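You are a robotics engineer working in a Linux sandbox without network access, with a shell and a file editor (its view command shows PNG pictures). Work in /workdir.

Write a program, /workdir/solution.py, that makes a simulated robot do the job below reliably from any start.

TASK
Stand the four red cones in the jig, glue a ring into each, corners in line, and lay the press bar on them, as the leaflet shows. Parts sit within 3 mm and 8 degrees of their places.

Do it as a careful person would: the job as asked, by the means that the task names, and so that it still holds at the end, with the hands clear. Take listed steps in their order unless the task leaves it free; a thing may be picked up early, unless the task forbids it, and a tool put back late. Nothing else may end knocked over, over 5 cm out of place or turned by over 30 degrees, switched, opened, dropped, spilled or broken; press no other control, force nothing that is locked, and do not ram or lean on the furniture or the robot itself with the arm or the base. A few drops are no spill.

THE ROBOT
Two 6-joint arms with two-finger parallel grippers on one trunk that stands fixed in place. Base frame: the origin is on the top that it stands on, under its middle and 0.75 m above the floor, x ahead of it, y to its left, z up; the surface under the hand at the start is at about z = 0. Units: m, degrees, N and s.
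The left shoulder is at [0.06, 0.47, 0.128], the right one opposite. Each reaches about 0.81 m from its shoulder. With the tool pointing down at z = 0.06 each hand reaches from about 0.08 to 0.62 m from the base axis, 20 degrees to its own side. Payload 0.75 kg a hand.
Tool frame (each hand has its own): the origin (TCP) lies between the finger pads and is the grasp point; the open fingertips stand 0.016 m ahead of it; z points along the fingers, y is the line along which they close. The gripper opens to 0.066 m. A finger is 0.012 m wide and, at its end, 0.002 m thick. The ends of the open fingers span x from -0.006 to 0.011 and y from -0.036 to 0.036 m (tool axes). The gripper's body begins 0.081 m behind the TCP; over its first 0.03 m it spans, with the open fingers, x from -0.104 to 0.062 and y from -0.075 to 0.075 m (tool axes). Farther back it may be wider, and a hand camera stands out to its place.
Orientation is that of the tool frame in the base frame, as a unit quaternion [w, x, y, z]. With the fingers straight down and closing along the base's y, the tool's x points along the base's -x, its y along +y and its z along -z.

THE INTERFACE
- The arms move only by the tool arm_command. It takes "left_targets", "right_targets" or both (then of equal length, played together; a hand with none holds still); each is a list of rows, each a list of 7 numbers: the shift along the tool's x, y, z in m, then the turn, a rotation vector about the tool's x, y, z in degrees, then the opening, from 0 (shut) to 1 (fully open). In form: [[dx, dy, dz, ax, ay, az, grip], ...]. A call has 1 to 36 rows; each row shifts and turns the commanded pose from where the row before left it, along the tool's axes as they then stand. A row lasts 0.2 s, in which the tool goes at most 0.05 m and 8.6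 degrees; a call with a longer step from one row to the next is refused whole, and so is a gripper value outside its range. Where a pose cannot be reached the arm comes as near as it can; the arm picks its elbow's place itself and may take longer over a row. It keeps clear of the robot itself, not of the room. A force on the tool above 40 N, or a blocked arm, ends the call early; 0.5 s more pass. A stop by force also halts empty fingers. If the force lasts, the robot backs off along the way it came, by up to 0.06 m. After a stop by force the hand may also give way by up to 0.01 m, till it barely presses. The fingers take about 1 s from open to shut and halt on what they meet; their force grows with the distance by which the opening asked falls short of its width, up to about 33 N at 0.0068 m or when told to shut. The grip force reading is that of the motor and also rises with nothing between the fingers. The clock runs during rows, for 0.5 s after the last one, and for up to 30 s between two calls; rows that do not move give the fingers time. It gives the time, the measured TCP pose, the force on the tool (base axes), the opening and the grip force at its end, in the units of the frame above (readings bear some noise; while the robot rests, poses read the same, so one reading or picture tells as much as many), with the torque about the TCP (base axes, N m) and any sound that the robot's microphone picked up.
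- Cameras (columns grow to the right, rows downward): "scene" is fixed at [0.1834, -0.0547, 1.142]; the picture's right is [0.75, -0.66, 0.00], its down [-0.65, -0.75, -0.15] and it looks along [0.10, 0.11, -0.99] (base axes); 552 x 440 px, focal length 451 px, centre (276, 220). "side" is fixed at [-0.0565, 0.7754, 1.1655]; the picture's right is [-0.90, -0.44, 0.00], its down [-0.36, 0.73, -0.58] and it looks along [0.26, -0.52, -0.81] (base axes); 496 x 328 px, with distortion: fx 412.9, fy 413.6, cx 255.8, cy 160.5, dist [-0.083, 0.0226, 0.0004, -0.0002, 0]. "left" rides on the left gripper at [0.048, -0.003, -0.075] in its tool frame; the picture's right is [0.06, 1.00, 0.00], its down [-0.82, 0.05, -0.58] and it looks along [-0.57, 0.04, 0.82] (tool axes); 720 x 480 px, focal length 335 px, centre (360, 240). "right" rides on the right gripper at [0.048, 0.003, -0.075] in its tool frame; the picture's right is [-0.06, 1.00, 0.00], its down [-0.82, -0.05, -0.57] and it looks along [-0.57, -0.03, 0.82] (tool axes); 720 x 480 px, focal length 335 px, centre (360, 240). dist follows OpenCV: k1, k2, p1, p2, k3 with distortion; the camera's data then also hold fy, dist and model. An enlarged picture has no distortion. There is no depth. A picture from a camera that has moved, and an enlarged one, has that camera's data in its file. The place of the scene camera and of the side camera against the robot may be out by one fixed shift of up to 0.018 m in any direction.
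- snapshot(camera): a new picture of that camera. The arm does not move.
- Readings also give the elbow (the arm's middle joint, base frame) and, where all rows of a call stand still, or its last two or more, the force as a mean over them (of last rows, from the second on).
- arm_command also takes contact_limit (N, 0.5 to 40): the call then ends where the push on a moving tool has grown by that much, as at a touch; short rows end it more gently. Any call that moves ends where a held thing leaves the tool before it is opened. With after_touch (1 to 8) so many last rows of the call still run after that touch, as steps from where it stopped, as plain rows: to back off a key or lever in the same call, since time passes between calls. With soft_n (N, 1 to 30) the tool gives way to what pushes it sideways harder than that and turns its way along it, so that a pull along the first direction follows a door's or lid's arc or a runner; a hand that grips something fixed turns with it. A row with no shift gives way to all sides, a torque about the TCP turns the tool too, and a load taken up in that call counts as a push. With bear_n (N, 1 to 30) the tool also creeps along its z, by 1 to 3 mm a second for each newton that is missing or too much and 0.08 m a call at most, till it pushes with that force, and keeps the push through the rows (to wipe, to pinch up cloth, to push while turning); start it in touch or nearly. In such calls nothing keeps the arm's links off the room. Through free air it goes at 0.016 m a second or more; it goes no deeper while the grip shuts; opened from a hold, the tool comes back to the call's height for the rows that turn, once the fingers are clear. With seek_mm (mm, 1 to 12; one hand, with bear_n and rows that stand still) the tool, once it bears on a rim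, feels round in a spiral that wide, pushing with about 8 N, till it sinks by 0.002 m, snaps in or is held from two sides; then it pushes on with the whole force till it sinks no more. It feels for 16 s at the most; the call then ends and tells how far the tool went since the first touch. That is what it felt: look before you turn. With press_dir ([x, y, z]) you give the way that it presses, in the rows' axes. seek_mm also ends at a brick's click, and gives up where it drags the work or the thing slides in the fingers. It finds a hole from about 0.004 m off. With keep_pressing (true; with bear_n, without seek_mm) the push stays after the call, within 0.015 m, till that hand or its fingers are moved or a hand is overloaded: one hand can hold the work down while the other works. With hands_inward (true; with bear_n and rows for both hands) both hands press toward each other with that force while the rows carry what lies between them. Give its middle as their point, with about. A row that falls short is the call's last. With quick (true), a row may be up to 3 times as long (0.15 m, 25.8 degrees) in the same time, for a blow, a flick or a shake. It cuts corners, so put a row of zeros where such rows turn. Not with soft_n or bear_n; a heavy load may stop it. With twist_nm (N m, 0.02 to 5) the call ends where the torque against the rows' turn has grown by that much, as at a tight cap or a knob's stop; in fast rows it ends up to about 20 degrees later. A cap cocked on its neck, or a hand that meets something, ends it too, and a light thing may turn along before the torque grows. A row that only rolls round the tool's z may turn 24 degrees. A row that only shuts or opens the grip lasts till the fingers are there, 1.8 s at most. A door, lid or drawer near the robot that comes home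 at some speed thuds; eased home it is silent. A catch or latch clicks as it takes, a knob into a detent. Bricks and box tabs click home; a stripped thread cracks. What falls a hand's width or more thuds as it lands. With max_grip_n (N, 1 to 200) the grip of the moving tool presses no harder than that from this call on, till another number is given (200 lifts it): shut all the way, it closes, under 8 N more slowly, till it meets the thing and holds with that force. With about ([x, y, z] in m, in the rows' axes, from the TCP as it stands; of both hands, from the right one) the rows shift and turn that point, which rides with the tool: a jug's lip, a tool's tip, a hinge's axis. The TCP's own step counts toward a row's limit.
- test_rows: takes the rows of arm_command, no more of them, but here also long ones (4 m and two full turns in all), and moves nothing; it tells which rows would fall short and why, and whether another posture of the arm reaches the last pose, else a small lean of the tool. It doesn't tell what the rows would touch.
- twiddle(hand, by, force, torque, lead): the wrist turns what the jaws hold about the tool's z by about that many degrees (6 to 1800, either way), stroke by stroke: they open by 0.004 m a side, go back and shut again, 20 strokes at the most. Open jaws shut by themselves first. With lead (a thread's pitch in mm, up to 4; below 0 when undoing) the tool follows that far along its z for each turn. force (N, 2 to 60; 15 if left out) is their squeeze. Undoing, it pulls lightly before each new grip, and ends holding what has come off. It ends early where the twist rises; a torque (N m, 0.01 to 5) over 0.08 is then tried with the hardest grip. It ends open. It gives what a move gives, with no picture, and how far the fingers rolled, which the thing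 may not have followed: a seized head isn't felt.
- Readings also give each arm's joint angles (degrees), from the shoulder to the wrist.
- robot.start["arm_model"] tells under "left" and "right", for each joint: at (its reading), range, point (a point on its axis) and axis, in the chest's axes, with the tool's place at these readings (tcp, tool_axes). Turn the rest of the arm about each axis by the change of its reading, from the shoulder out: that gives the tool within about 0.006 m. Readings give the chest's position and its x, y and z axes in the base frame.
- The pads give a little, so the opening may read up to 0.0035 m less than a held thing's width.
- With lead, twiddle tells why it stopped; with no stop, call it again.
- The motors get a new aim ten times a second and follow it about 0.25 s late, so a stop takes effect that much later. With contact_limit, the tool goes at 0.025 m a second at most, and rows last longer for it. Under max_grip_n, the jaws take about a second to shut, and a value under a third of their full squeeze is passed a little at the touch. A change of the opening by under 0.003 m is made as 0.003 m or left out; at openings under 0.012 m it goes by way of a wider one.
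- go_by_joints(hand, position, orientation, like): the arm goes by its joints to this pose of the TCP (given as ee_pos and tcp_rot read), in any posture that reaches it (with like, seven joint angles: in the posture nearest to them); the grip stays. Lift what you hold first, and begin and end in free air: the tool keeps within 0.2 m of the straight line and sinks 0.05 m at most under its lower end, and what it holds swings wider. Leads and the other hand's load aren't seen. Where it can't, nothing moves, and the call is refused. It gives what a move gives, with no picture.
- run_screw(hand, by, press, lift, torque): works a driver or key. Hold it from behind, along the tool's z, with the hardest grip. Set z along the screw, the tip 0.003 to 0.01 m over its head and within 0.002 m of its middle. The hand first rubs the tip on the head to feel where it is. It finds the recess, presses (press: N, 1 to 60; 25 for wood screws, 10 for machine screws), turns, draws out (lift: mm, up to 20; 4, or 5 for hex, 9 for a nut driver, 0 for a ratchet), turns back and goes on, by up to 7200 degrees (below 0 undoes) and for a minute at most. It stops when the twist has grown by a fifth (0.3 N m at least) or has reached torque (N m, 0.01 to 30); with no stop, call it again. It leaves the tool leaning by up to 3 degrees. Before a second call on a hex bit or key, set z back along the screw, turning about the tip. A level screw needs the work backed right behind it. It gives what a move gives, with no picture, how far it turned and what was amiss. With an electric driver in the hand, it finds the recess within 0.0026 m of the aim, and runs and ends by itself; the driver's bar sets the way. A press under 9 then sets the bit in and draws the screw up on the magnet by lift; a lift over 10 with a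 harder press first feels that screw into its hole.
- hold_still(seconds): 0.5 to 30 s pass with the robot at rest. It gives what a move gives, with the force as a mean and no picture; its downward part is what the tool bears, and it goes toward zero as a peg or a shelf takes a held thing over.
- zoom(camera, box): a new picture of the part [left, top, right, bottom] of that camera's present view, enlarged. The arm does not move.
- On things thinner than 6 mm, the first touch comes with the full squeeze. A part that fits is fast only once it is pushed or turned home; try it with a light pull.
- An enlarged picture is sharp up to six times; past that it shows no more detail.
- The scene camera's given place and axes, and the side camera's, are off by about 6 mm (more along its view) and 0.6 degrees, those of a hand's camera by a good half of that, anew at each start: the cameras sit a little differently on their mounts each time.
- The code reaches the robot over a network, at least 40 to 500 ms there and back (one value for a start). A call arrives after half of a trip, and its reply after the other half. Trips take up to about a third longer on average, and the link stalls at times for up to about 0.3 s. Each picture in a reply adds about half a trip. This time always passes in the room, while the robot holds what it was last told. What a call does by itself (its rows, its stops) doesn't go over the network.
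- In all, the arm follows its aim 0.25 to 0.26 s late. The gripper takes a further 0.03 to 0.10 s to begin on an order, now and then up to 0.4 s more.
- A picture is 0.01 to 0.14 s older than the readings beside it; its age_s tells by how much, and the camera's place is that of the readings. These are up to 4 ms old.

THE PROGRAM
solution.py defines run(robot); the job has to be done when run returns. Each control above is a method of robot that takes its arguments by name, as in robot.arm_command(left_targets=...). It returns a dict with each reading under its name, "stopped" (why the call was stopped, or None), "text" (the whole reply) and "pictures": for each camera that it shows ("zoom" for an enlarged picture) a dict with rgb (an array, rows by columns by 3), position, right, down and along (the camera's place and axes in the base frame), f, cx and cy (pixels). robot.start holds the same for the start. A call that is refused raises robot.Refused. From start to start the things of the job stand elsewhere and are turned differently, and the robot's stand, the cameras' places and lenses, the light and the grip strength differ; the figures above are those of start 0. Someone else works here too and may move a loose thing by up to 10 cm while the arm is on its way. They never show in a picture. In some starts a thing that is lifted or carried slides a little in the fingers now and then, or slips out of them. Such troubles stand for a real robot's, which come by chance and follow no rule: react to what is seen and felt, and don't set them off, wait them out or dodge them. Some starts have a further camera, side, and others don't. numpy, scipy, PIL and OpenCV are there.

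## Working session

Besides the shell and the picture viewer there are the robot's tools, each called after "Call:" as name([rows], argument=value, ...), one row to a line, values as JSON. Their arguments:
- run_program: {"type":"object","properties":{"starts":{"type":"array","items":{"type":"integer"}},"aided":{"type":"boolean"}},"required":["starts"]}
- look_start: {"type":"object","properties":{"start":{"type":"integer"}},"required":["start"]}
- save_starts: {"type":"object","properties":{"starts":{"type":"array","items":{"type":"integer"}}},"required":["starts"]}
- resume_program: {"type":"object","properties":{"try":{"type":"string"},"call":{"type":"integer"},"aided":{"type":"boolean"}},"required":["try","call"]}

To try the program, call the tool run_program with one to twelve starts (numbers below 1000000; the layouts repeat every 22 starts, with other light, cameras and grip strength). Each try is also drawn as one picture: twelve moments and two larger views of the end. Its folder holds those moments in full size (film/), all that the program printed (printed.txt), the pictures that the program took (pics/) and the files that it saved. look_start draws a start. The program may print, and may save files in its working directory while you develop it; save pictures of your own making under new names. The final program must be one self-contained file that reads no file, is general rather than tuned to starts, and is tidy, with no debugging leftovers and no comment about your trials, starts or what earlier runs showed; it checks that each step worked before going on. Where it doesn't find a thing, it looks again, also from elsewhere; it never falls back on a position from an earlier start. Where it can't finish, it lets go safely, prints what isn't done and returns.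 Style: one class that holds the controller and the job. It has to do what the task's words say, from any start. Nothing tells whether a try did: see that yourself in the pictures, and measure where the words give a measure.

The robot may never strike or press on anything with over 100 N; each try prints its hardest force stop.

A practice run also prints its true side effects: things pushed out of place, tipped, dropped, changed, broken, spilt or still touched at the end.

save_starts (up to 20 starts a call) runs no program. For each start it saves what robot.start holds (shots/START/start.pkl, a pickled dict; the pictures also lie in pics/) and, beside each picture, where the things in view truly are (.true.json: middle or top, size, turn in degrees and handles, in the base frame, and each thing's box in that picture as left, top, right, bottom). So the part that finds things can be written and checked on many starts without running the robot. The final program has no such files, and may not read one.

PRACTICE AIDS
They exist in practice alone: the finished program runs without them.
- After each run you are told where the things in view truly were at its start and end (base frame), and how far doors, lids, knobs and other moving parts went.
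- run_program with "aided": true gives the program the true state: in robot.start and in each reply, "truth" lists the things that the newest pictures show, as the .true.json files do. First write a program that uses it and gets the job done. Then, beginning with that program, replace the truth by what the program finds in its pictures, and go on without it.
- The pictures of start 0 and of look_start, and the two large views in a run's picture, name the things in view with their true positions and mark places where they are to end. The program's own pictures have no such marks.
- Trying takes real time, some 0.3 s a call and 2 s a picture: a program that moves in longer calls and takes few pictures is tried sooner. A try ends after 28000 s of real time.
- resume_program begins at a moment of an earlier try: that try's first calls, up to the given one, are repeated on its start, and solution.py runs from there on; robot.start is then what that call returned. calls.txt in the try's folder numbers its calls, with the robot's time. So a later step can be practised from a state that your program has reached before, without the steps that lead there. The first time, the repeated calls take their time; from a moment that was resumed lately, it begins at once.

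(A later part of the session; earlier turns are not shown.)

```bash
cd /workdir && cat src/g_job.py
```

```text
    # ------------------------------------------------------------ finding things

    def park(self, *hands):
        for hand in hands:
            if abs(self.joints(hand) - PARKED).max() > 5:
                self.play(hand, self.route(hand, PARKED))

    def review(self, view):
        """Forgets the loose things that have gone from their places and looks for all missing."""
        if "jig" in self.nodes:
            self.observe(view, "jig")
        for name in self.loose() if view.source == "scene" else ():
            self.add_doubt(name, 0.01 * self.nodes[name].wander)
            if not self.observe(view, name):
                near = self.zoom("scene", carry(self.place(name), kind_of(name).balls[:, :3]))
                if self.observe(near, name) is False:
                    del self.nodes[name]
        for label in KINDS:
            self.discover(view, label)

    def survey(self):
        """Looks with the scene camera, then from above with the hands', till all is found."""
        self.review(self.snapshot("scene"))
        if self.missing(*KINDS):
            self.park(*SIDE)
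            self.review(self.snapshot("scene"))
        for hand, spot, yaw in LOOKOUTS:
            if self.missing(*KINDS):
                self.travel(hand, pose(spot, tool_axes(yaw, -15)))
                self.review(self.snapshot(hand))
                self.review(self.snapshot("scene"))
                self.park(hand)
        if self.missing(*KINDS):
            raise RuntimeError("found no " + ", ".join(self.missing(*KINDS)))

    def calibrate_arm(self, hand):
        """Finds how the arm's readings are out, from the bench as its camera sees it."""
        side = SIDE[hand]
        for spot, yaw, pitch in (((-0.03, 0.22, 0.24), -70, -5), ((0, 0.3, 0.2), 10, -25)):
            spot = self.place("jig")[:3, 3] + np.multiply(spot, [1, side, 1])
            self.travel(hand, pose(spot, tool_axes(yaw * side, pitch)))
            view = self.snapshot(hand)
            for name in self.things():
                self.observe(view, name)
        self.park(hand)

    # ------------------------------------------------------------ taking and setting down

    def best_grasp(self, label, onward):
        """The easiest way to take a loose thing of a kind; onward adds the cost of what follows."""
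        grip, options = GRIPS[label], []
        for hand, (awkward, style) in itertools.product(SIDE, grip.grasps):
            ways = []
            for name, (cost, yaw) in itertools.product(self.loose(label), grip.turns):
                tool = self.place(name) @ spin(yaw * Z) @ style
                if tool[2, 2] < -0.2:
                    tools = [tool @ pose(-STAND_OFF * Z), tool, raised(tool, 0.03)]
                    cost += awkward + self.strain(hand, tools, (name, "bench"))
                    if cost < np.inf:
                        cost += 0.15 * abs(self.posture(hand, tool) - PARKED).sum()
                        ways.append(Record(cost=cost, hand=hand, name=name, grasp=spin(yaw * Z) @ style))
            options += sorted(ways, key=lambda way: way.cost)[:1]
        best = Record(cost=np.inf)
        for way in sorted(options, key=lambda way: way.cost):
            if way.cost < best.cost:
                way.cost += onward(way.hand, way.name, way.grasp)
                best = min(best, way, key=lambda way: way.cost)
        if best.cost == np.inf:
            raise RuntimeError(f"neither hand has a way to take a {label}")
        return best.hand, best.name, best.grasp

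    def pick(self, label, onward):
        """Grips a thing of a kind, looking at it all the way in, and lifts it; gives the hand."""
        grip = GRIPS[label]
        for hand in SIDE:
            self.set_grip(hand, grip.opening)
        self.survey()
        for _ in range(4):
            hand, name, grasp = self.best_grasp(label, onward)
            self.park(other_hand(hand))
            planned = self.place(name)
            self.travel(hand, planned @ grasp @ pose(-STAND_OFF * Z))
            self.look(hand, name, "jig")
            if norm(to_twist(inv(planned) @ self.place(name))) < 25:
                break
        else:
            raise RuntimeError(f"the {name} doesn't stay in one place")
        self.settle(hand, self.place(name) @ grasp @ pose(-0.032 * Z), 2.5)
        self.look(hand, name)
        for _ in range(3):
            self.settle(hand, self.place(name) @ grasp, 1.5)
            self.look(hand, name)
            if norm((inv(grasp) @ self.seen_from(name, hand))[:3, 3]) < 0.002:
                break
        arm = self.arms[hand]
        self.set_grip(hand, 0, max_grip_n=grip.force)
        if not grip.widths[0] < arm.width < grip.widths[1]:
            raise RuntimeError(f"the fingers missed the {name}")
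        arm.load, arm.source = name, self.seen_from("jig", name)
        self.hand_over(name, hand, spread(2, 2, 2, 1.5, 1.5, 1.5))
        self.glide(hand, raised(self.place(hand), 0.03))
        self.look(hand, name)
        return hand

    def best_seat(self, hand, name, grasp, socket):
        """The cost of the easiest seat for a thing held so, with no finger in glue, and that seat."""
        label, options = label_of(name), []
        grip, touched = GRIPS[label], ["jig", *self.seated.values()]
        if label == "ring":
            touched = [self.seated["cone", socket]]
        for seat in seats_of(label, socket):
            tools = [raised(self.place("jig") @ seat, height) @ grasp
                     for height in np.linspace(grip.hover, grip.release, 3)]
            cost = self.strain(hand, tools, touched, (name, inv(grasp)))
            if cost < np.inf:
                cost += self.way_back(hand, tools[-1], touched)[0]
                cost += 0.15 * abs(self.posture(hand, tools[0]) - PARKED).sum()
                fingers = heading((seat @ grasp)[:3, 1])
                cost += 300 * (label == "ring" and any(abs(wrap(fingers - dot, 180)) < 20
                                                       for dot in self.dots[socket]))
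            options.append((cost, seat))
        return min(options, key=lambda option: option[0])

    def fetch(self, label, socket):
        """Takes a thing of a kind to above its seat; gives the hand and the seat."""
        hand = self.pick(label, lambda *way: self.best_seat(*way, socket)[0])
        name, held = self.load_of(hand)
        cost, seat = self.best_seat(hand, name, inv(held), socket)
        if cost == np.inf:
            raise RuntimeError(f"the {name} can't be brought to its seat as it is held")
        self.hover(hand, seat, GRIPS[label].hover)
        return hand, seat

    def tool_for(self, hand, seat, height):
        """The tool pose that holds the hand's load at a height above a pose on the jig."""
        return raised(self.place("jig") @ seat, height) @ inv(self.load_of(hand)[1])

    def look_at_load(self, hand):
        """The hand's camera looks, and the scene camera at the nozzle and at the bar's holes."""
        name = self.arms[hand].load
        self.look(hand, name, "jig", *self.things("cone"))
        for point in carry(self.place(name), CLOSE_UPS.get(name, np.zeros((0, 3)))):
            self.look_closely("scene", point, 0.08, "jig", *self.things("cone"), name)

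    def hover(self, hand, seat, height):
        self.travel(hand, self.tool_for(hand, seat, height), 0.7)
        self.look_at_load(hand)

    def bring(self, hand, seat, height, within):
        """Moves the load to a height above a pose on the jig, till it is seen there."""
        for _ in range(4):
            self.settle(hand, self.tool_for(hand, seat, height), within)
            self.look_at_load(hand)
            if self.miss(hand, self.tool_for(hand, seat, height)) < within + 1.5:
                break

    def way_back(self, hand, tool, touched):
        """The cost of the easiest way for the open hand to draw back, and that way."""
        ways = []
        for swing in (0, 15, -15, 30, -30):
            swung = pose(tool[:3, 3], turn(swing * Z) @ tool[:3, :3])
            way = between(tool, swung @ pose(-WITHDRAWAL * Z), 3)
            ways.append((self.strain(hand, way, touched) + abs(swing), way))
        return min(ways, key=lambda way: way[0])

    def let_go(self, hand, name, *touched):
        """Opens the hand round a thing and draws it back."""
        self.arms[hand].load = None
        self.set_grip(hand, GRIPS[label_of(name)].opening)
        self.glide(hand, *self.way_back(hand, self.place(hand), (name, *touched))[1])

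    def release(self, hand, socket, seat):
        """Lets the load drop into its seat, draws back and checks that it sits there."""
        name = self.arms[hand].load
        self.set_node(name, "jig", seat, spread(2, 2, 3, 2, 2, 2))
        self.let_go(hand, name, "jig", *self.seated.values())
        try:
            self.look(hand, name, "jig", *self.seated.values())
            miss = inv(seat) @ self.nodes[name].local
            if norm(miss[:3, 3]) > 0.004 or norm(rotvec(miss)) > 7:
                raise RuntimeError(f"the {name} doesn't sit right")
        except RuntimeError:
            del self.nodes[name]
            raise
        self.set_node(name, "jig", seat, spread(0.3, 0.3, 0.5, 0.4, 0.4, 0.4))
        self.seated[label_of(name), socket] = name

    def put_back(self, hand):
        """Sets the load down where it was taken from."""
        name, source = self.arms[hand].load, self.arms[hand].source
        self.hover(hand, source, 0.04)
        self.bring(hand, source, 0.012, 2.5)
        self.settle(hand, self.tool_for(hand, source, -0.001), 3, 0.3)
        self.hand_over(name, None, spread(3, 3, 3, 2, 2, 2))
        self.let_go(hand, name, "bench")
        self.look(hand, name)

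    # ------------------------------------------------------------ the steps

    def stand_cone(self, socket):
        hand, seat = self.fetch("cone", socket)
        self.bring(hand, seat, 0.03, 3)
        self.settle(hand, self.tool_for(hand, seat, GRIPS["cone"].release), 2.5)
        self.release(hand, socket, seat)

    def best_dabs(self, hand, socket, grasp):
        """The cost of the easiest way to dab two opposite spots of a seat, and the bottle's poses.

        The nozzle leans along the seat, so that the glue lands on it from any height. The flats
        across the jig are best left free for the fingers that bring the ring.
        """
        options, cone = [], self.seated["cone", socket]
        for yaw, tilt, roll in itertools.product(range(0, 360, 30), (35, 45, 55, 65), range(-50, 51, 25)):
            axes = tool_axes(yaw, tilt, roll - heading(grasp[:3, 2]))
            dabs = {spot: pose(glue_spot(socket, spot), axes) @ inv(NOZZLE)
                    for spot in ((yaw - 90) % 360, (yaw + 90) % 360)}
            tools = [raised(self.place("jig") @ dab, height) @ grasp
                     for height in (0.03, 0) for dab in dabs.values()]
            cost = self.strain(hand, tools, [cone], ("bottle", inv(grasp)))
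            if cost < np.inf:
                cost += 0.15 * abs(self.posture(hand, tools[0]) - self.joints(hand)).sum()
            options.append((cost + (tilt - 35) ** 2 / 12 + 30 * (yaw % 60 == 0) + 100 * (0 in dabs), dabs))
        return min(options, key=lambda option: option[0])

    def dots_on(self, socket):
        """The headings of the flats and corners of a cone's seat that show a dot of glue."""
        cone = self.seated["cone", socket]
        view = self.look_closely("scene", self.place(cone)[:3, 3], 0.05, cone)
        patch = np.dstack(np.meshgrid(np.arange(-5, 6.1, 0.5), np.arange(-7, 7.1, 0.5), [0.0])) / 1000
        dots = []
        for spot in range(0, 360, 30):
            points = carry(self.place("jig") @ pose(glue_spot(socket, spot), turn(spot * Z)), patch)
            if look_up(colour_map(view, "white"), pixel_of(view, points)).sum() / 4 > 14:
                dots.append(spot)
        return dots

    def glue_cone(self, hand, socket, height):
        """Brings the nozzle down to a height above two spots of a cone's seat."""
        cost, dabs = self.best_dabs(hand, socket, inv(self.load_of(hand)[1]))
        if cost == np.inf:
            raise RuntimeError("the nozzle can't be brought to the seat")
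        self.hover(hand, between(*dabs.values(), 2)[0], 0.035)
        for spot, dab in dabs.items():
            if spot not in self.dots[socket]:
                self.bring(hand, dab, 0.016, 2)
                self.settle(hand, self.tool_for(hand, dab, height), 2.5, 0.3)
                self.glide(hand, self.tool_for(hand, dab, 0.019))
        self.glide(hand, raised(self.place(hand), 0.02))

    def bare_cones(self, least):
        """Looks into the cones; gives those with fewer dots of glue, in the order of the rings."""
        self.park(*SIDE)
        self.dots = [self.dots_on(socket) for socket in range(4)]
        return [socket for socket in RING_ORDER if len(self.dots[socket]) < least]

    def glue_cones(self):
        bare = self.bare_cones(2)

        def onward(hand, name, grasp):
            return sum(self.best_dabs(hand, socket, grasp)[0] for socket in {min(bare), max(bare)})

        if bare:
            hand = self.pick("bottle", onward)
            for height, least in ((0.001, 2), (-0.001, 1), (-0.003, 1)):
                for socket in bare:
                    self.glue_cone(hand, socket, height)
                bare = bare and self.bare_cones(least)
            if bare:
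                raise RuntimeError("no glue shows on a seat")
            self.glued = True
            self.put_back(hand)
        self.glued = True

    def seat_ring(self, socket):
        hand, seat = self.fetch("ring", socket)
        self.bring(hand, seat, 0.02, 2)
        self.settle(hand, self.tool_for(hand, seat, GRIPS["ring"].release), 1.5, 0.3)
        self.release(hand, socket, seat)

    def hole_misses(self):
        """Where the underside of each of the bar's holes is from the top of its pin."""
        holes = carry(self.seen_from("jig", "bar"), HOLES)
        return holes - np.sign(holes[:, 1:2]) * PIN_Y * Y - PIN_TOP * Z

    def lay_bar(self):
        hand, seat = self.fetch("bar", 0)
        level = PIN_TOP - SEAT_HEIGHT["bar"] - HOLES[0, 2]
        self.bring(hand, seat, level + 0.012, 2)
        for _ in range(8):
            for _ in range(10):
                self.glide(hand, self.tool_for(hand, seat, level + 0.005), speed=0.3)
                if norm(self.hole_misses()[:, :2], axis=1).max() < 0.0012:
                    break
            self.look_at_load(hand)
            if norm(self.hole_misses()[:, :2], axis=1).max() < 0.0018:
                self.glide(hand, self.tool_for(hand, seat, level - 0.008), speed=0.2)
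                self.add_doubt("bar", spread(1.5, 0.3, 0.5, 1, 1, 2))
                self.look_at_load(hand)
                if self.hole_misses()[:, 2].max() < -0.003:
                    break
        else:
            raise RuntimeError("the bar doesn't go onto the pins")
        self.glide(hand, self.tool_for(hand, seat, GRIPS["bar"].release), speed=0.2)
        self.release(hand, 0, seat)

    # ------------------------------------------------------------ the job

    def left_to_do(self):
        """The steps that aren't done, in their order, each with what it is called."""
        steps = [(f"stand a cone in socket {socket + 1}", partial(self.stand_cone, socket))
                 for socket in range(4) if ("cone", socket) not in self.seated]
        if not self.glued:
            steps.append(("put glue on the cones' seats", self.glue_cones))
        steps += [(f"set a ring into cone {socket + 1}", partial(self.seat_ring, socket))
                  for socket in RING_ORDER if ("ring", socket) not in self.seated]
        if ("bar", 0) not in self.seated:
            steps.append(("lay the press bar on the rings", self.lay_bar))
        return steps

    def prepare(self):
        self.take_readings(self.robot.hold_still(seconds=0.5))
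        for hand in SIDE:
            self.calibrate_camera(hand)
        self.park(*SIDE)
        self.survey()
        for hand in SIDE:
            self.calibrate_arm(hand)

    def recover(self):
        """After a trouble: draws the hands back, puts back what they hold and parks them."""
        self.take_readings(self.robot.hold_still(seconds=1.0))
        for hand, arm in self.arms.items():
            if arm.load and arm.width < GRIPS[label_of(arm.load)].widths[0] / 2:
                del self.nodes[arm.load]
                arm.load = None
            if arm.load:
                self.glide(hand, raised(self.place(hand), 0.05))
                self.put_back(hand)
            elif self.gaps(hand, self.joints(hand)).min() < MARGIN:
                self.set_grip(hand, max(arm.grip * FULL_OPENING, min(arm.width + 0.012, FULL_OPENING)))
                self.glide(hand, *self.way_back(hand, self.place(hand), (*self.things(), "bench"))[1])
        self.park(*SIDE)

    def work(self):
        self.prepare()
        troubles, mended = 0, True
        while self.left_to_do() and troubles < MOST_TROUBLES:
            try:
                if not mended:
                    self.recover()
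                    mended = True
                self.left_to_do()[0][1]()
            except (RuntimeError, self.robot.Refused) as trouble:
                print("Trying again:", trouble)
                troubles, mended = troubles + 1, False
        self.park(*SIDE)
        for step, _ in self.left_to_do():
            print("Not done:", step)


def run(robot):
    Assembly(robot).work()
```

```bash
cd /workdir && cat dev/harness.py dev/lift.py dev/x9.py dev/ed.py mk.sh lg dev/off.py dev/plan6.py
```

```text
# ================= development harness (not part of the final program)
import time, pickle, traceback, copy, os
np.set_printoptions(precision=2, suppress=True, linewidth=200)
LOG = open('log.txt', 'w')
def P(*a):
    print(*a, file=LOG, flush=True)
def overlay(view, items, blockers=()):
    im = np.clip(255 * (view.rgb[..., ::-1] * 0.8) ** 0.8, 0, 255).astype(np.uint8).copy()
    for parts, rel, bl, col in items:
        e = visible_edges(view, parts, rel, bl, 3)
        for u in project(view, carry(rel, e.points)): cv2.circle(im, (int(u[0]), int(u[1])), 0, col, -1)
    return im
class Counting:
    def __init__(s, robot):
        s.robot = robot; s.start = robot.start; s.Refused = robot.Refused; s.n = 0; s.t = robot.start.get('time_s', 0); s.truth = robot.start.get('truth'); s.last = robot.start
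    def __getattr__(s, k):
        f = getattr(s.robot, k)
        def g(**kw):
            r = f(**kw); s.n += 1; s.t = r.get('time_s', s.t); s.last = r
            if r.get('truth'): s.truth = r['truth']
            if r.get('stopped'): P('   STOP', r['stopped'], '|', r['text'][:600].replace('\n', ' / '))
            elif k == 'arm_command':
                extra = [l for l in r['text'].split('\n') if not any(w in l.split(':')[0] for w in ('left_', 'right_', 'chest', 'time_s'))]
                if extra and extra != getattr(Counting, 'seen', None): Counting.seen = extra; P('   TEXT', extra)
            return r
        return g
CEN = {'cone': (0, 0, -.0495), 'ring': (0, 0, .008), 'bottle': (0, 0, .054), 'bar': (0, 0, .024)}
class Dev(Assembly):
    def __init__(s, robot):
        s.robot = robot
        if 'scene' in robot.start.get('pictures', {}) and robot.start.get('time_s', 1) < .5: super().__init__(robot)
    def tag(s): return f'[{s.robot.n} {s.robot.t:.0f}s]'
    def absorb(s, camera, name, fit, wanted=True):
        before = s.seen_from(camera, name); odd = s.weigh(camera, name, fit)[2]
        ok = super().absorb(camera, name, fit, wanted)
        msg = ''
        k = name.split()[0]
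        if s.robot.truth and k in CEN:
            c = carry(s.place(name), CEN[k]); T = [t for t in s.robot.truth if k in t['name']]
            if T:
                b = min(T, key=lambda t: norm(c - t['centre'])); msg = f"truth err {(c - b['centre']) * 1e3} yaw {b['yaw']} tilt {b['tilt']}"
        P(s.tag(), ' fit', camera[:5], name, f'sh {fit.share:.2f} n {fit.count} odd {odd:.0f} d', to_twist(inv(before) @ s.seen_from(camera, name)).round(1), 'local', to_twist(s.nodes[name].local).round(1) if s.nodes[name].parent else '', msg, '' if ok else 'REFUSED')
        return ok
    def observe(s, view, name, wanted=False):
        r = super().observe(view, name, wanted)
        if r is False: P(s.tag(), ' MISS', view.camera, name)
        view.drawn = getattr(view, 'drawn', []) + [(kind_of(name).parts, s.seen_from(view.camera, name), s.blockers(view, name), (0, 255, 0) if r else (0, 0, 255))]
        cv2.imwrite(f'o{view.n:03d}_{view.source}.jpg', overlay(view, view.drawn))
        return r
    def view_of(s, camera, picture):
        v = super().view_of(camera, picture); v.n = s.robot.n
        if camera in SIDE: P(s.tag(), ' creep', to_twist(inv(s.arms[camera].tool) @ camera_pose(picture) @ inv(CAMERA_MOUNT[camera])))
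        return v
    def match_spot(s, camera, sort, spot):
        f = super().match_spot(camera, sort, spot); P(s.tag(), ' spot', sort.colour, spot[:2] * 1e3, f'{f.share:.2f} {f.count}'); return f
    def play(s, hand, path, speed=1.0):
        a = s.arms[hand]; lean = a.lean.copy(); q0 = s.joints(hand)
        super().play(hand, path, speed)
        e = s.joints(hand) - path[-1]; T = chain(hand, path[-1])[-1]
        P(s.tag(), hand[0], 'q', s.joints(hand).round(0), 'dq', (path[-1] - q0).round(1), 'e', e.round(2), 'flip', ((a.lean - lean) / 2).astype(int), 'mm', ((chain(hand, s.joints(hand))[-1] - T)[:3, 3] * 1e3).round(1), f'w {a.width * 1e3:.1f}')
    def set_grip(s, hand, opening, **kw):
        n = s.robot.n; super().set_grip(hand, opening, **kw)
        if n != s.robot.n: P(s.tag(), 'grip', hand, opening, kw, s.arms[hand].width, s.robot.last[hand + '_finger_force'])
    def route(s, hand, goal):
        t = time.process_time(); p = super().route(hand, goal)
        P(s.tag(), ' route', len(p), f'gap {s.gaps(hand, p, load=s.load_of(hand)).min() * 1e3:.0f} cpu {time.process_time() - t:.1f}'); return p
    def best_dabs(s, hand, socket, grasp):
        c, d = super().best_dabs(hand, socket, grasp); B = d[min(d)]; P(s.tag(), f' dabs {hand[0]} s{socket} c{c:.0f} {list(d)} az{heading(B[:,2]):.0f} t{angle_between(B[:3,2],-Z):.0f} h{heading((B@grasp)[:,2]):.0f}'); return c, d
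    def best_grasp(s, label, onward):
        t = time.process_time(); h, n, g = super().best_grasp(label, onward); T = s.place(n) @ g
        P(s.tag(), ' grasp', h, n, s.place(n)[:3, 3] * 1e3, f'head {heading(-T[:,0] if T[2,2] < -.99 else T[:,2]):.0f} slant {angle_between(T[:3,2],-Z):.0f} cpu {time.process_time() - t:.1f}'); return h, n, g
    def dots_on(s, k):
        d = super().dots_on(k); P(s.tag(), ' dots', k, d); return d
    def hole_misses(s):
        m = super().hole_misses(); t = (m * 1e3).round(1).tolist()
        if t != getattr(Dev, 'hm', None): Dev.hm = t; P(s.tag(), ' HOLES', t)
        return m
    def glide(s, hand, *tools, **kw):
        super().glide(hand, *tools, **kw); L = s.arms[hand].load
        if L and 'jig' in s.nodes:
            F = s.seen_from('jig', L) @ (NOZZLE if L == 'bottle' else np.eye(4)); k = 0 if L == 'bar' else SOCKET_Y[np.argmin(abs(SOCKET_Y - F[1, 3]))]
            P(s.tag(), ' AT', L, (F[:3, 3] - [0, k, SEAT_HEIGHT.get(label_of(L), .1165)]) * 1e3, 'rot', rotvec(F), f'miss {s.miss(hand, tools[-1]):.1f} F', s.robot.last.get(hand + '_wrist_force'))
    def checkpoint(s, label):
        pickle.dump({k: v for k, v in s.__dict__.items() if k != 'robot'}, open(f'cp_{label}.pkl', 'wb')); P(s.tag(), 'CHECKPOINT', label, 'call', s.robot.n)
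        P('   offsets', {h: a.offsets for h, a in s.arms.items()})
    def restore(s, path):
        s.__dict__.update(pickle.load(open(path, 'rb')))
        st = path.split('_start')[1].split('/')[0]
        s.robot.start = {**s.robot.start, 'pictures': {c: {**__import__('json').load(open(f'{os.path.dirname(path)}/pics/000_{c}.json')), 'rgb': cv2.imread(f'{os.path.dirname(path)}/pics/000_{c}.png')} for c in ('scene', 'left', 'right')}} if not hasattr(s, 'lenses') else s.robot.start
        if not hasattr(s, 'lenses'): s.lenses = {c: lens_of(p) for c, p in s.robot.start['pictures'].items()}
        for a in s.arms.values(): a.shunned = getattr(a, 'shunned', [])
        if 'left_ee_pos' in s.robot.start: s.take_readings(s.robot.start)
for _n in [n for n in ('prepare', 'pick', 'stand_cone', 'glue_cone', 'glue_cones', 'seat_ring', 'lay_bar', 'recover', 'put_back', 'fetch') if hasattr(Assembly, n)]:
    def _wrap(_n=_n):
        def f(s, *a, **k):
            P(s.tag(), '==', _n, [x for x in a if isinstance(x, (str, int))])
            try: r = getattr(Assembly, _n)(s, *a, **k)
            except RuntimeError as e: P(s.tag(), '!! TROUBLE in', _n, e); raise
            if _n not in ('pick', 'put_back', 'fetch') or a[0] == 'bar': s.checkpoint(f'{s.robot.n:03d}_{_n}')
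            return r
        setattr(Dev, _n, f)
    _wrap()
def run(robot):
    job = Dev(Counting(robot))
    try: main(job)
    except Exception: P(traceback.format_exc()); print(traceback.format_exc()[-400:])
    P(job.tag(), 'END cpu', time.process_time())
def main(job): job.work()
def truth(job, t, h):
    R = job.robot; job.snapshot('scene'); job.snapshot(h)
    P('TRUTH', t, R.t, sorted([(x['name'][-4:], *x['centre'][1:]) for x in R.truth if 'cone' in x['name'] or 'ring' in x['name']]))
def lift_test(job, ks):
    for k in ks:
        h = 'left' if k > 1 else 'right'; a = job.arms[h]; job.park(other_hand(h)); job.set_grip(h, 0.0)
        def tool(z): return job.place('jig') @ pose((0, SOCKET_Y[k], 0.1005 + z), tool_axes(-60 if k > 1 else 30, 0)) @ pose((-0.004, 0, -0.016))
        job.travel(h, tool(0.06)); job.look(h, job.seated['cone', k], 'jig')
        job.settle(h, tool(0.02), 1.2); job.look(h, job.seated['cone', k], 'jig')
        job.settle(h, tool(0.01), 1.2); job.glide(h, tool(-0.003), speed=.3)
        job.set_grip(h, 0.03)
        job.glide(h, tool(0.02), speed=.3); truth(job, f'up {k} w {a.width}', h)
        job.glide(h, tool(0.0), speed=.3); job.set_grip(h, 0.0); job.glide(h, tool(0.06))
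def truth(job, t, h):
    R = job.robot; job.snapshot('scene'); job.snapshot(h)
    P('TRUTH', t, R.t, sorted([(x['name'][-4:], *x['centre'][1:]) for x in R.truth if 'cone' in x['name'] or 'ring' in x['name']]))
def lift_test(job, ks):
    for k in ks:
        h = 'left' if k > 1 else 'right'; a = job.arms[h]; job.park(other_hand(h)); job.set_grip(h, 0.0)
        def tool(z): return job.place('jig') @ pose((0, SOCKET_Y[k], 0.1005 + z), tool_axes(-60 if k > 1 else 30, 0)) @ pose((-0.004, 0, -0.016))
        job.travel(h, tool(0.06)); job.look(h, job.seated['cone', k], 'jig')
        job.settle(h, tool(0.02), 1.2); job.look(h, job.seated['cone', k], 'jig')
        job.settle(h, tool(0.01), 1.2); job.glide(h, tool(-0.003), speed=.3)
        job.set_grip(h, 0.03)
        job.glide(h, tool(0.02), speed=.3); truth(job, f'up {k} w {a.width}', h)
        job.glide(h, tool(0.0), speed=.3); job.set_grip(h, 0.0); job.glide(h, tool(0.06))
def main(job):
    job.restore('/workdir/runs/033_start12/cp_ringin.pkl')
    job.robot.hold_still(seconds=10)
    lift_test(job, (2,))
def sub(f,a,b,n=1):
    f=f if '/' in f else [x for x in __import__('glob').glob('/workdir/src/*.py') if x.split('/')[-1][0]==f][0]
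    s=open(f).read(); assert s.count(a)>=1,(f,a); open(f,'w').write(s.replace(a,b) if n==0 else s.replace(a,b,n))
def cut(f,a,b,new):
    """replace from the start of a up to (not including) b"""
    f=f if '/' in f else [x for x in __import__('glob').glob('/workdir/src/*.py') if x.split('/')[-1][0]==f][0]
    s=open(f).read(); i=s.index(a); j=s.index(b,i+len(a)) if b else len(s); open(f,'w').write(s[:i]+new+s[j:])
#!/bin/bash
# mk.sh final | mk.sh [experiment.py]
cd /workdir
if [ "$1" = final ]; then cat src/*.py > solution.py; else cat src/*.py dev/harness.py $1 > solution.py; fi
python3 -c "import ast;ast.parse(open('solution.py').read())"
#!/bin/bash
# lg run [width]
grep -v -e creep -e TEXT /workdir/runs/$1/log.txt | sed -e 's/  */ /g' -e 's/\[ /[/g' -e 's/ \]/]/g' | cut -c1-${2:-170}
exec(open('/workdir/dev/lib.py').read())
import time
def truth_of(st):
    T={}
    for f in glob.glob(f'shots/{st}/pics/*true.json'):
        for t in json.load(open(f))['things']: T[(t['name'],*t['centre'])]=t
    return list(T.values())
def job_of(st):
    S=pickle.load(open(f'shots/{st}/start.pkl','rb'));J=Assembly(Record(start=S));n={}
    T=truth_of(st);c=np.array([t['centre'] for t in T if 'cone' in t['name']])
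    J.set_on_bench('jig',pose((c[:,0].min()+.013,c[:,1].min()-.308,0)),1)
    for t in T:
        k=[k for k in KINDS if k in t['name']]
        if not k: continue
        k=k[0];name=J.missing(k)[0]
        if k=='cone':
            R=turn((t['yaw']-90)*Z)@CONE_LYING[:3,:3];F=pose(t['centre']+R[:,2]*.0495,R)
        else: F=pose([*t['centre'][:2],0],turn((t['yaw']-(0 if k=='bottle' else 90))*Z))
        J.set_on_bench(name,F,1)
    for h in SIDE: J.arms[h].reading=PARKED.copy()
    return J
def seated(st):
    J=job_of(st)
    for k,n in enumerate(J.things('cone')): J.set_node(n,'jig',pose((0,SOCKET_Y[k],SEAT_HEIGHT["cone"])),SLACK); J.seated['cone',k]=n
    return J
exec(open('/workdir/dev/off.py').read())
def desc(J,h,n,g):
    T=J.place(n)@g;return f'{h[0]} {(J.place(n)[:2,3]*1e3).round()} s{angle_between(T[:3,2],-Z):.0f} p{J.strain(h,[T],(n,"bench")):.0f}'
for st in map(int,sys.argv[1:]):
    J=job_of(st);t=time.time();L=[]
    def put(label,k):
        for a in J.arms.values(): a.width=GRIPS[label].opening
        try: h,n,g=J.best_grasp(label,lambda *w:J.best_seat(*w,k)[0])
        except RuntimeError: h=None;n=J.loose(label)[0];seat=seats_of(label,k)[0];o='FAIL'
        if h: c,seat=J.best_seat(h,n,g,k);o=desc(J,h,n,g)+f' c{c:.0f}'
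        J.set_node(n,'jig',seat,SLACK);J.seated[label,k]=n;return o
    print(st,'jig',J.place('jig')[:2,3]*1e3,'cones',[put('cone',k) for k in range(4)],'%.1fs'%(time.time()-t));t=time.time()
    try:
        h,n,g=J.best_grasp('bottle',lambda h,n,g:J.best_dabs(h,0,g)[0]+J.best_dabs(h,3,g)[0]);out=[];d0=desc(J,h,n,g);J.arms[h].width=.021
        for s in RING_ORDER:
            c,d=J.best_dabs(h,s,g);B=d[min(d)];J.dots[s]=list(d)
            gp=J.gaps(h,[J.posture(h,J.place('jig')@b@g) for b in d.values()],[J.seated['cone',s]],('bottle',inv(g))).min()*1e3 if c<np.inf else 0
            out.append(f'g{gp:.0f} c{c:.0f} d{min(d)} t{angle_between(B[:3,2],-Z):.0f} h{heading((B@g)[:,2]):.0f}')
        J.arms[h].width=.066
        print('   glue',d0,out,'%.1fs'%(time.time()-t))
    except RuntimeError: print('   glue FAIL')
    t=time.time();print('   rings',[put('ring',k) for k in RING_ORDER],'bar',put('bar',0),'%.1fs'%(time.time()-t),flush=True)
```

```bash
cd /workdir && ls; ls start0/pics runs | head -80; ls -t *.png *.jpg 2>/dev/null | head -40; cat shots/0/pics/000_scene.true.json | head -c 3000
```

```text
dev
lg
mk.sh
pics
runs
shots
solution.py
src
start0
v
runs:
003_start4
004_start4
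005_start4
006_start4
007_start2
007_start4
007_start5
008_start2
009_start4
010_start4
011_start2
011_start4
012_start4
012_start9
013_start18
013_start4
014_start4
015_start4
016_start4
017_start4
018_start4
019_start4
020_start4
021_start4
022_start4
023_start4
024_start0
024_start12
024_start15
024_start3
024_start6
024_start7
025_start0
026_start0
027_start12
028_start12
029_start12
030_start12
031_start12
032_start12
033_start12
034_start12
035_start12
036_start12
037_start12

start0/pics:
000_left.json
000_left.png
000_right.json
000_right.png
000_scene.json
000_scene.png
000_side.json
000_side.png
{"time_s": 0.0, "things": [{"name": "red cone", "centre": [0.27, 0.284, 0.018], "size": [0.082, 0.071, 0.099], "yaw": 95.0, "tilt": 71, "foot_top_z": [-0.032, 0.067], "box": [201, 140, 237, 180]}, {"name": "cream ring", "centre": [0.182, -0.262, 0.008], "size": [0.067, 0.058, 0.016], "yaw": 92.0, "tilt": 0, "foot_top_z": [0.0, 0.016], "box": [319, 342, 345, 369]}, {"name": "red cone", "centre": [0.27, 0.396, 0.018], "size": [0.082, 0.071, 0.099], "yaw": 86.0, "tilt": 71, "foot_top_z": [-0.032, 0.067], "box": [172, 109, 209, 146]}, {"name": "cream ring", "centre": [0.185, -0.372, 0.008], "size": [0.067, 0.058, 0.016], "yaw": -83.0, "tilt": 0, "foot_top_z": [0.0, 0.016], "box": [351, 377, 377, 405]}, {"name": "red cone", "centre": [0.4, 0.286, 0.018], "size": [0.082, 0.071, 0.099], "yaw": 84.0, "tilt": 71, "foot_top_z": [-0.032, 0.067], "box": [237, 108, 276, 145]}, {"name": "cream ring", "centre": [0.506, -0.364, 0.008], "size": [0.067, 0.058, 0.016], "yaw": 15.0, "tilt": 0, "foot_top_z": [0.0, 0.016], "box": [445, 285, 472, 310]}, {"name": "red cone", "centre": [0.4, 0.394, 0.018], "size": [0.082, 0.071, 0.099], "yaw": 93.0, "tilt": 71, "foot_top_z": [-0.032, 0.067], "box":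 [212, 77, 248, 117]}, {"name": "cream ring", "centre": [0.386, -0.395, 0.008], "size": [0.067, 0.058, 0.016], "yaw": 18.0, "tilt": 0, "foot_top_z": [0.0, 0.016], "box": [418, 328, 445, 354]}, {"name": "press bar", "centre": [0.405, -0.015, 0.024], "size": [0.456, 0.056, 0.048], "yaw": -93.0, "tilt": 0, "foot_top_z": [0.0, 0.048], "box": [272, 145, 395, 295]}, {"name": "gel glue bottle", "centre": [0.354, -0.291, 0.054], "size": [0.034, 0.023, 0.108], "yaw": -110.0, "tilt": 0, "foot_top_z": [0.0, 0.108], "box": [386, 310, 404, 325]}]}
```

View /workdir/start0/pics/000_side.png

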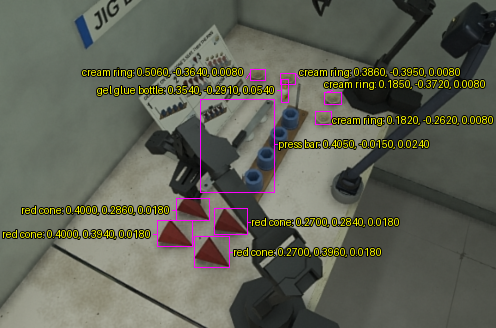

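```bash
cd /workdir && ls -t v | head -80; ls pics | head; ls runs/003_start4/pics | head -30
```

```text
a.png
b.png
mright.png
mleft.png
sc18.png
sc12.png
sc6.png
sc0.png
000_left.json
000_left.png
000_right.json
000_right.png
000_scene.json
000_scene.png
000_side.json
000_side.png
001_zoom.json
001_zoom.png
002_zoom.json
002_zoom.png
003_zoom.json
003_zoom.png
004_zoom.json
004_zoom.png
005_zoom.json
005_zoom.png
006_zoom.json
006_zoom.png
007_zoom.json
007_zoom.png
008_zoom.json
008_zoom.png
```

```bash
cd /workdir && python3 dev/mont.py v/a.png 3 1 runs/003_start4/pics/00[1-9]_zoom.png; cat dev/mont.py; cat dev/lib.py
```

```text
#!/usr/bin/env python3
"""mont.py out cols scale files..."""
import sys,cv2,numpy as np,os
out,cols,sc=sys.argv[1],int(sys.argv[2]),float(sys.argv[3])
ims=[]
for f in sys.argv[4:]:
    crop=None
    if ':' in f: f,c=f.split(':'); crop=[int(x) for x in c.split(',')]
    i=cv2.imread(f)
    if crop: i=i[crop[1]:crop[3],crop[0]:crop[2]]
    i=cv2.resize(i,None,fx=sc,fy=sc,interpolation=cv2.INTER_AREA if sc<1 else cv2.INTER_CUBIC)
    i=(255*(i/255.)**0.8).astype(np.uint8)
    cv2.putText(i,os.path.basename(f)[:-4],(3,12),0,0.45,(0,255,255),1); ims.append(i)
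H=max(i.shape[0] for i in ims);W=max(i.shape[1] for i in ims)
rows=(len(ims)+cols-1)//cols
M=np.zeros((rows*H,cols*W,3),np.uint8)
for k,i in enumerate(ims): M[k//cols*H:k//cols*H+i.shape[0],k%cols*W:k%cols*W+i.shape[1]]=i
cv2.imwrite(out,M)
import glob,json,pickle,os,sys
_src=''.join(open(f).read() for f in sorted(glob.glob('/workdir/src/*.py')));open('/tmp/all.py','w').write(_src);exec(compile(_src,'/tmp/all.py','exec'))
np.set_printoptions(precision=2, suppress=True, linewidth=170)
def load(f):
    c=json.load(open(f[:-4]+'.json'));c['rgb']=cv2.imread(f)[...,::-1].copy();return c
def overlay(view,items,sc=1,blockers=()):
    im=np.clip(255*(view.rgb[...,::-1]*0.8)**0.8,0,255).astype(np.uint8);im=cv2.resize(im,None,fx=sc,fy=sc,interpolation=cv2.INTER_CUBIC)
    for parts,rel in items:
        e=visible_edges(view,parts,rel,blockers,3)
        for u in project(view,carry(rel,e.points)): cv2.circle(im,(int(u[0]*sc),int(u[1]*sc)),0,(0,255,0),-1)
    return im
def grid(ims,cols,out='/workdir/v/a.png'):
    H=max(i.shape[0] for i in ims);W=max(i.shape[1] for i in ims);M=np.zeros((-(-len(ims)//cols)*H,cols*W,3),np.uint8)
    for k,i in enumerate(ims): M[k//cols*H:k//cols*H+i.shape[0],k%cols*W:k%cols*W+i.shape[1]]=i
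    cv2.imwrite(out,M)
```

View /workdir/v/a.png

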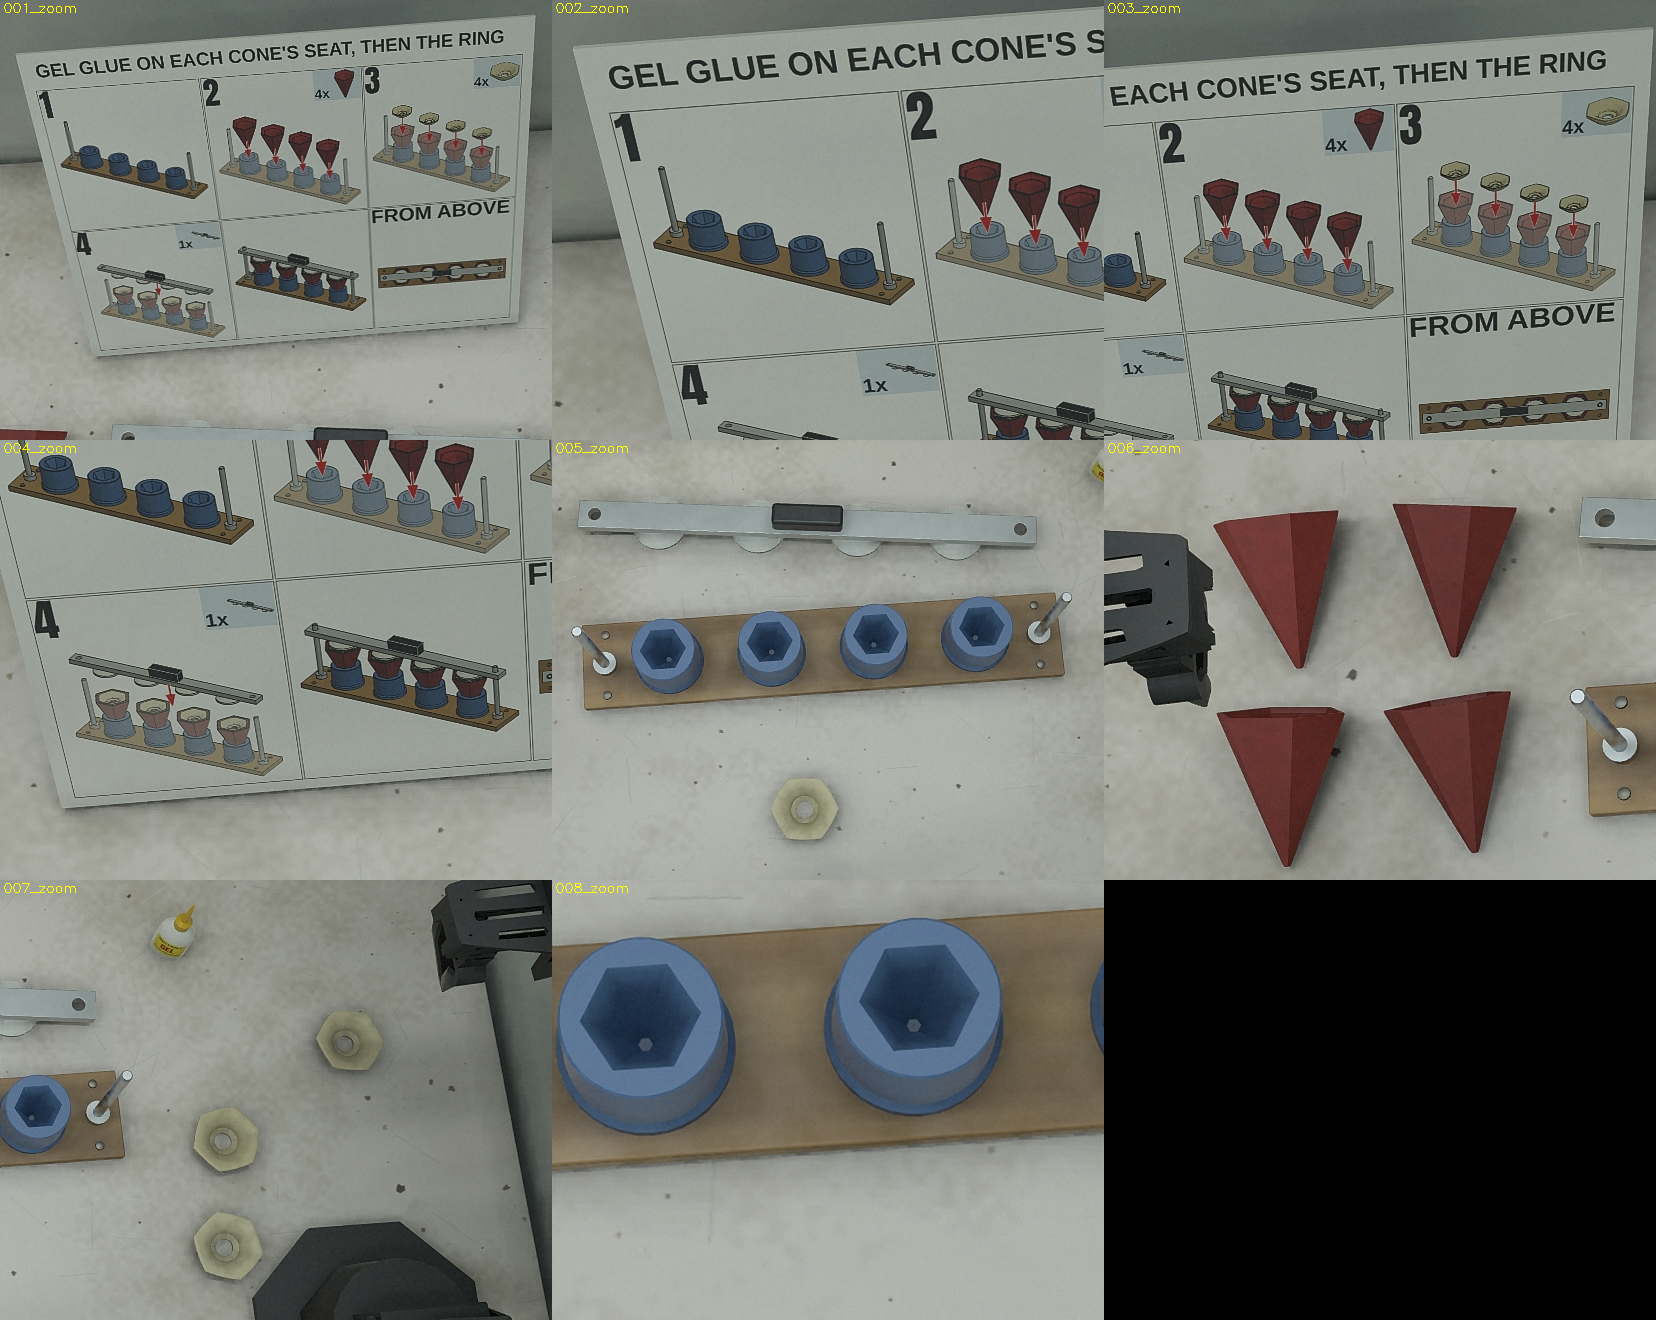

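```bash
cd /workdir && grep -l "left the tool" runs/*/log.txt; for r in $(grep -l "left the tool" runs/*/log.txt | cut -d/ -f2); do echo == $r; ./lg $r 230 | grep -B7 -A3 "left the tool" | cut -c1-260 | head -30; done; grep -h "out of reach" runs/*/log.txt | head -3 | cut -c1-500
```

```text
runs/032_start12/log.txt
runs/035_start12/log.txt
== 032_start12
[88 687s] fit left jig sh 0.80 n 90 odd 1 d [-0.3 -0.2 0.1 1.1 -0.4 0.5] local 
[88 687s] fit left bar sh 1.00 n 87 odd 5 d [-0.1 0.2 -0.1 -1.3 -3.3 -1.7] local truth err [3.7 1.82 -0.02] yaw -91.0 tilt 0 
[89 689s] l q [-55. 35. 72. -21. 52. 46.] dq [-1.5 6.7 -3.1 -0.8 -3.6 0.2] e [0.13 0.19 0.02 0.23 0.45 -0.24] flip [-1 0 -1 0 0 0] mm [0.4 2.3 -2.8] w 35.9
[90 690s] l q [-55. 35. 71. -21. 52. 46.] dq [-0.1 -0.2 -0.1 -0.2 -0.4 0.2] e [0.08 0.17 -0.05 -0.25 0.06 0.08] flip [0 -1 0 0 0 0] mm [0.1 0. -1.2] w 35.9
[91 690s] fit left bar sh 0.99 n 106 odd 1 d [-0. 0.1 0.1 -0.5 -0.9 -0.3] local truth err [3.76 1.48 -0.05] yaw -91.0 tilt 0 
[92 692s] l q [-56. 40. 69. -21. 49. 46.] dq [-1.1 4.4 -2.5 0.1 -2.3 -0.5] e [-0.02 -0.22 0.29 -0.12 -0.07 0.16] flip [0 1 0 0 0 -1] mm [-0.8 0.4 0.7] w 35.9
[93 692s] fit left bar sh 0.83 n 106 odd 2 d [0.1 -0. 0. -0. -0.2 0.9] local truth err [3.71 1.39 -0.03] yaw -91.0 tilt 0 
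 STOP stopped in row 4 (left hand): the held thing left the tool; the commanded pose is now the measured one | time_s: 695.4 / left_ee_pos: [0.3481, -0.0635, 0.0754] / left_tcp_rot: [0.178, 0.7, 0.666, -0.187] / left_wrist_force: 
[95 695s] !! TROUBLE in pick the left arm was stopped: stopped in row 4 (left hand): the held thing left the tool; the commanded pose is now the measured one
[95 695s] !! TROUBLE in fetch the left arm was stopped: stopped in row 4 (left hand): the held thing left the tool; the commanded pose is now the measured one
[95 695s] !! TROUBLE in lay_bar the left arm was stopped: stopped in row 4 (left hand): the held thing left the tool; the commanded pose is now the measured one
Traceback (most recent call last):
 File "solution.py", line 1631, in run
 try: main(job)
--
 super().play(hand, path, speed)
 ~~~~~~~~~~~~^^^^^^^^^^^^^^^^^^^
 File "solution.py", line 1125, in play
 self.send(hand, rows[first:first + 36])
 ~~~~~~~~~^^^^^^^^^^^^^^^^^^^^^^^^^^^^^^
 File "solution.py", line 1100, in send
 raise RuntimeError(f"the {hand} arm was stopped: {reply['stopped'] or 'out of reach'}")
RuntimeError: the left arm was stopped: stopped in row 4 (left hand): the held thing left the tool; the commanded pose is now the measured one

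[95 695s] END cpu 7.572983691
== 035_start12
[1 890s] AT bar [-0.25 -0.16 36.77] rot [0.75 0.04 -0.07] miss 8.8 F [5.0, -13.9, -0.9]
[2 891s] l q [-70. 34. 46. -7. 82. 19.] dq [0.1 -0.6 -0.4 -0.2 0.3 -0.] e [-0.12 0.03 0.12 0.08 0.01 0.01] flip [0 0 -1 0 1 0] mm [-1. -0. -1.1] w 27.7
[2 891s] AT bar [-0.98 0.17 43.91] rot [0.18 -0.03 -0.11] miss 1.6 F [0.3, -3.8, -7.6]
[3 892s] l q [-70. 34. 45. -7. 83. 19.] dq [0.1 -0. -0.1 -0.1 -0. -0.] e [-0.08 0.25 -0.84 -0.04 0.7 0.01] flip [0 0 0 0 0 0] mm [-0.9 -0.3 2.] w 27.7
[3 892s] AT bar [-1.02 -0.22 46.99] rot [0.09 0.05 -0.18] miss 2.4 F [-1.4, 0.1, -8.5]
[4 893s] l q [-69. 26. 55. -7. 80. 21.] dq [1.3 -7.7 10.1 -0.4 -2.4 1.4] e [0.07 -0.36 0.42 -0.18 -0.55 0.] flip [0 0 1 0 -1 0] mm [0.1 -0.1 1.5] w 27.7
[4 893s] AT bar [0.14 29.45 63.48] rot [-0.53 -0.02 0.1] miss 1.9 F [4.4, -12.5, -0.9]
 STOP stopped in row 6 (left hand): the held thing left the tool; the commanded pose is now the measured one | time_s: 895.8 / left_ee_pos: [0.3014, -0.023, 0.2425] / left_tcp_rot: [0.138, 0.708, 0.676, -0.148] / left_wrist_force:
Traceback (most recent call last):
 File "solution.py", line 1631, in run
 try: main(job)
--
 super().play(hand, path, speed)
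 ~~~~~~~~~~~~^^^^^^^^^^^^^^^^^^^
 File "solution.py", line 1125, in play
 self.send(hand, rows[first:first + 36])
 ~~~~~~~~~^^^^^^^^^^^^^^^^^^^^^^^^^^^^^^
 File "solution.py", line 1100, in send
 raise RuntimeError(f"the {hand} arm was stopped: {reply['stopped'] or 'out of reach'}")
RuntimeError: the left arm was stopped: stopped in row 6 (left hand): the held thing left the tool; the commanded pose is now the measured one

[5 896s] END cpu 0.44083842
   TEXT ["right hand out of reach, approached as far as the arm can: row 2 (row 2: the arm would meet the robot's body; short by 0.007 m and 1.0 degrees)", "right joints allow a turn about the tool's z of: [0.0, -20.0]"]
   TEXT ["right hand out of reach, approached as far as the arm can: row 1 (row 1: the arm would meet the robot's body; short by 0.004 m and 0.0 degrees)", "right joints allow a turn about the tool's z of: [0.0, -20.0]"]
   TEXT ["right hand out of reach, approached as far as the arm can: row 2 (row 2: the arm would meet the robot's body; short by 0.008 m and 0.0 degrees)", "right joints allow a turn about the tool's z of: [0.0, -20.0]"]
```

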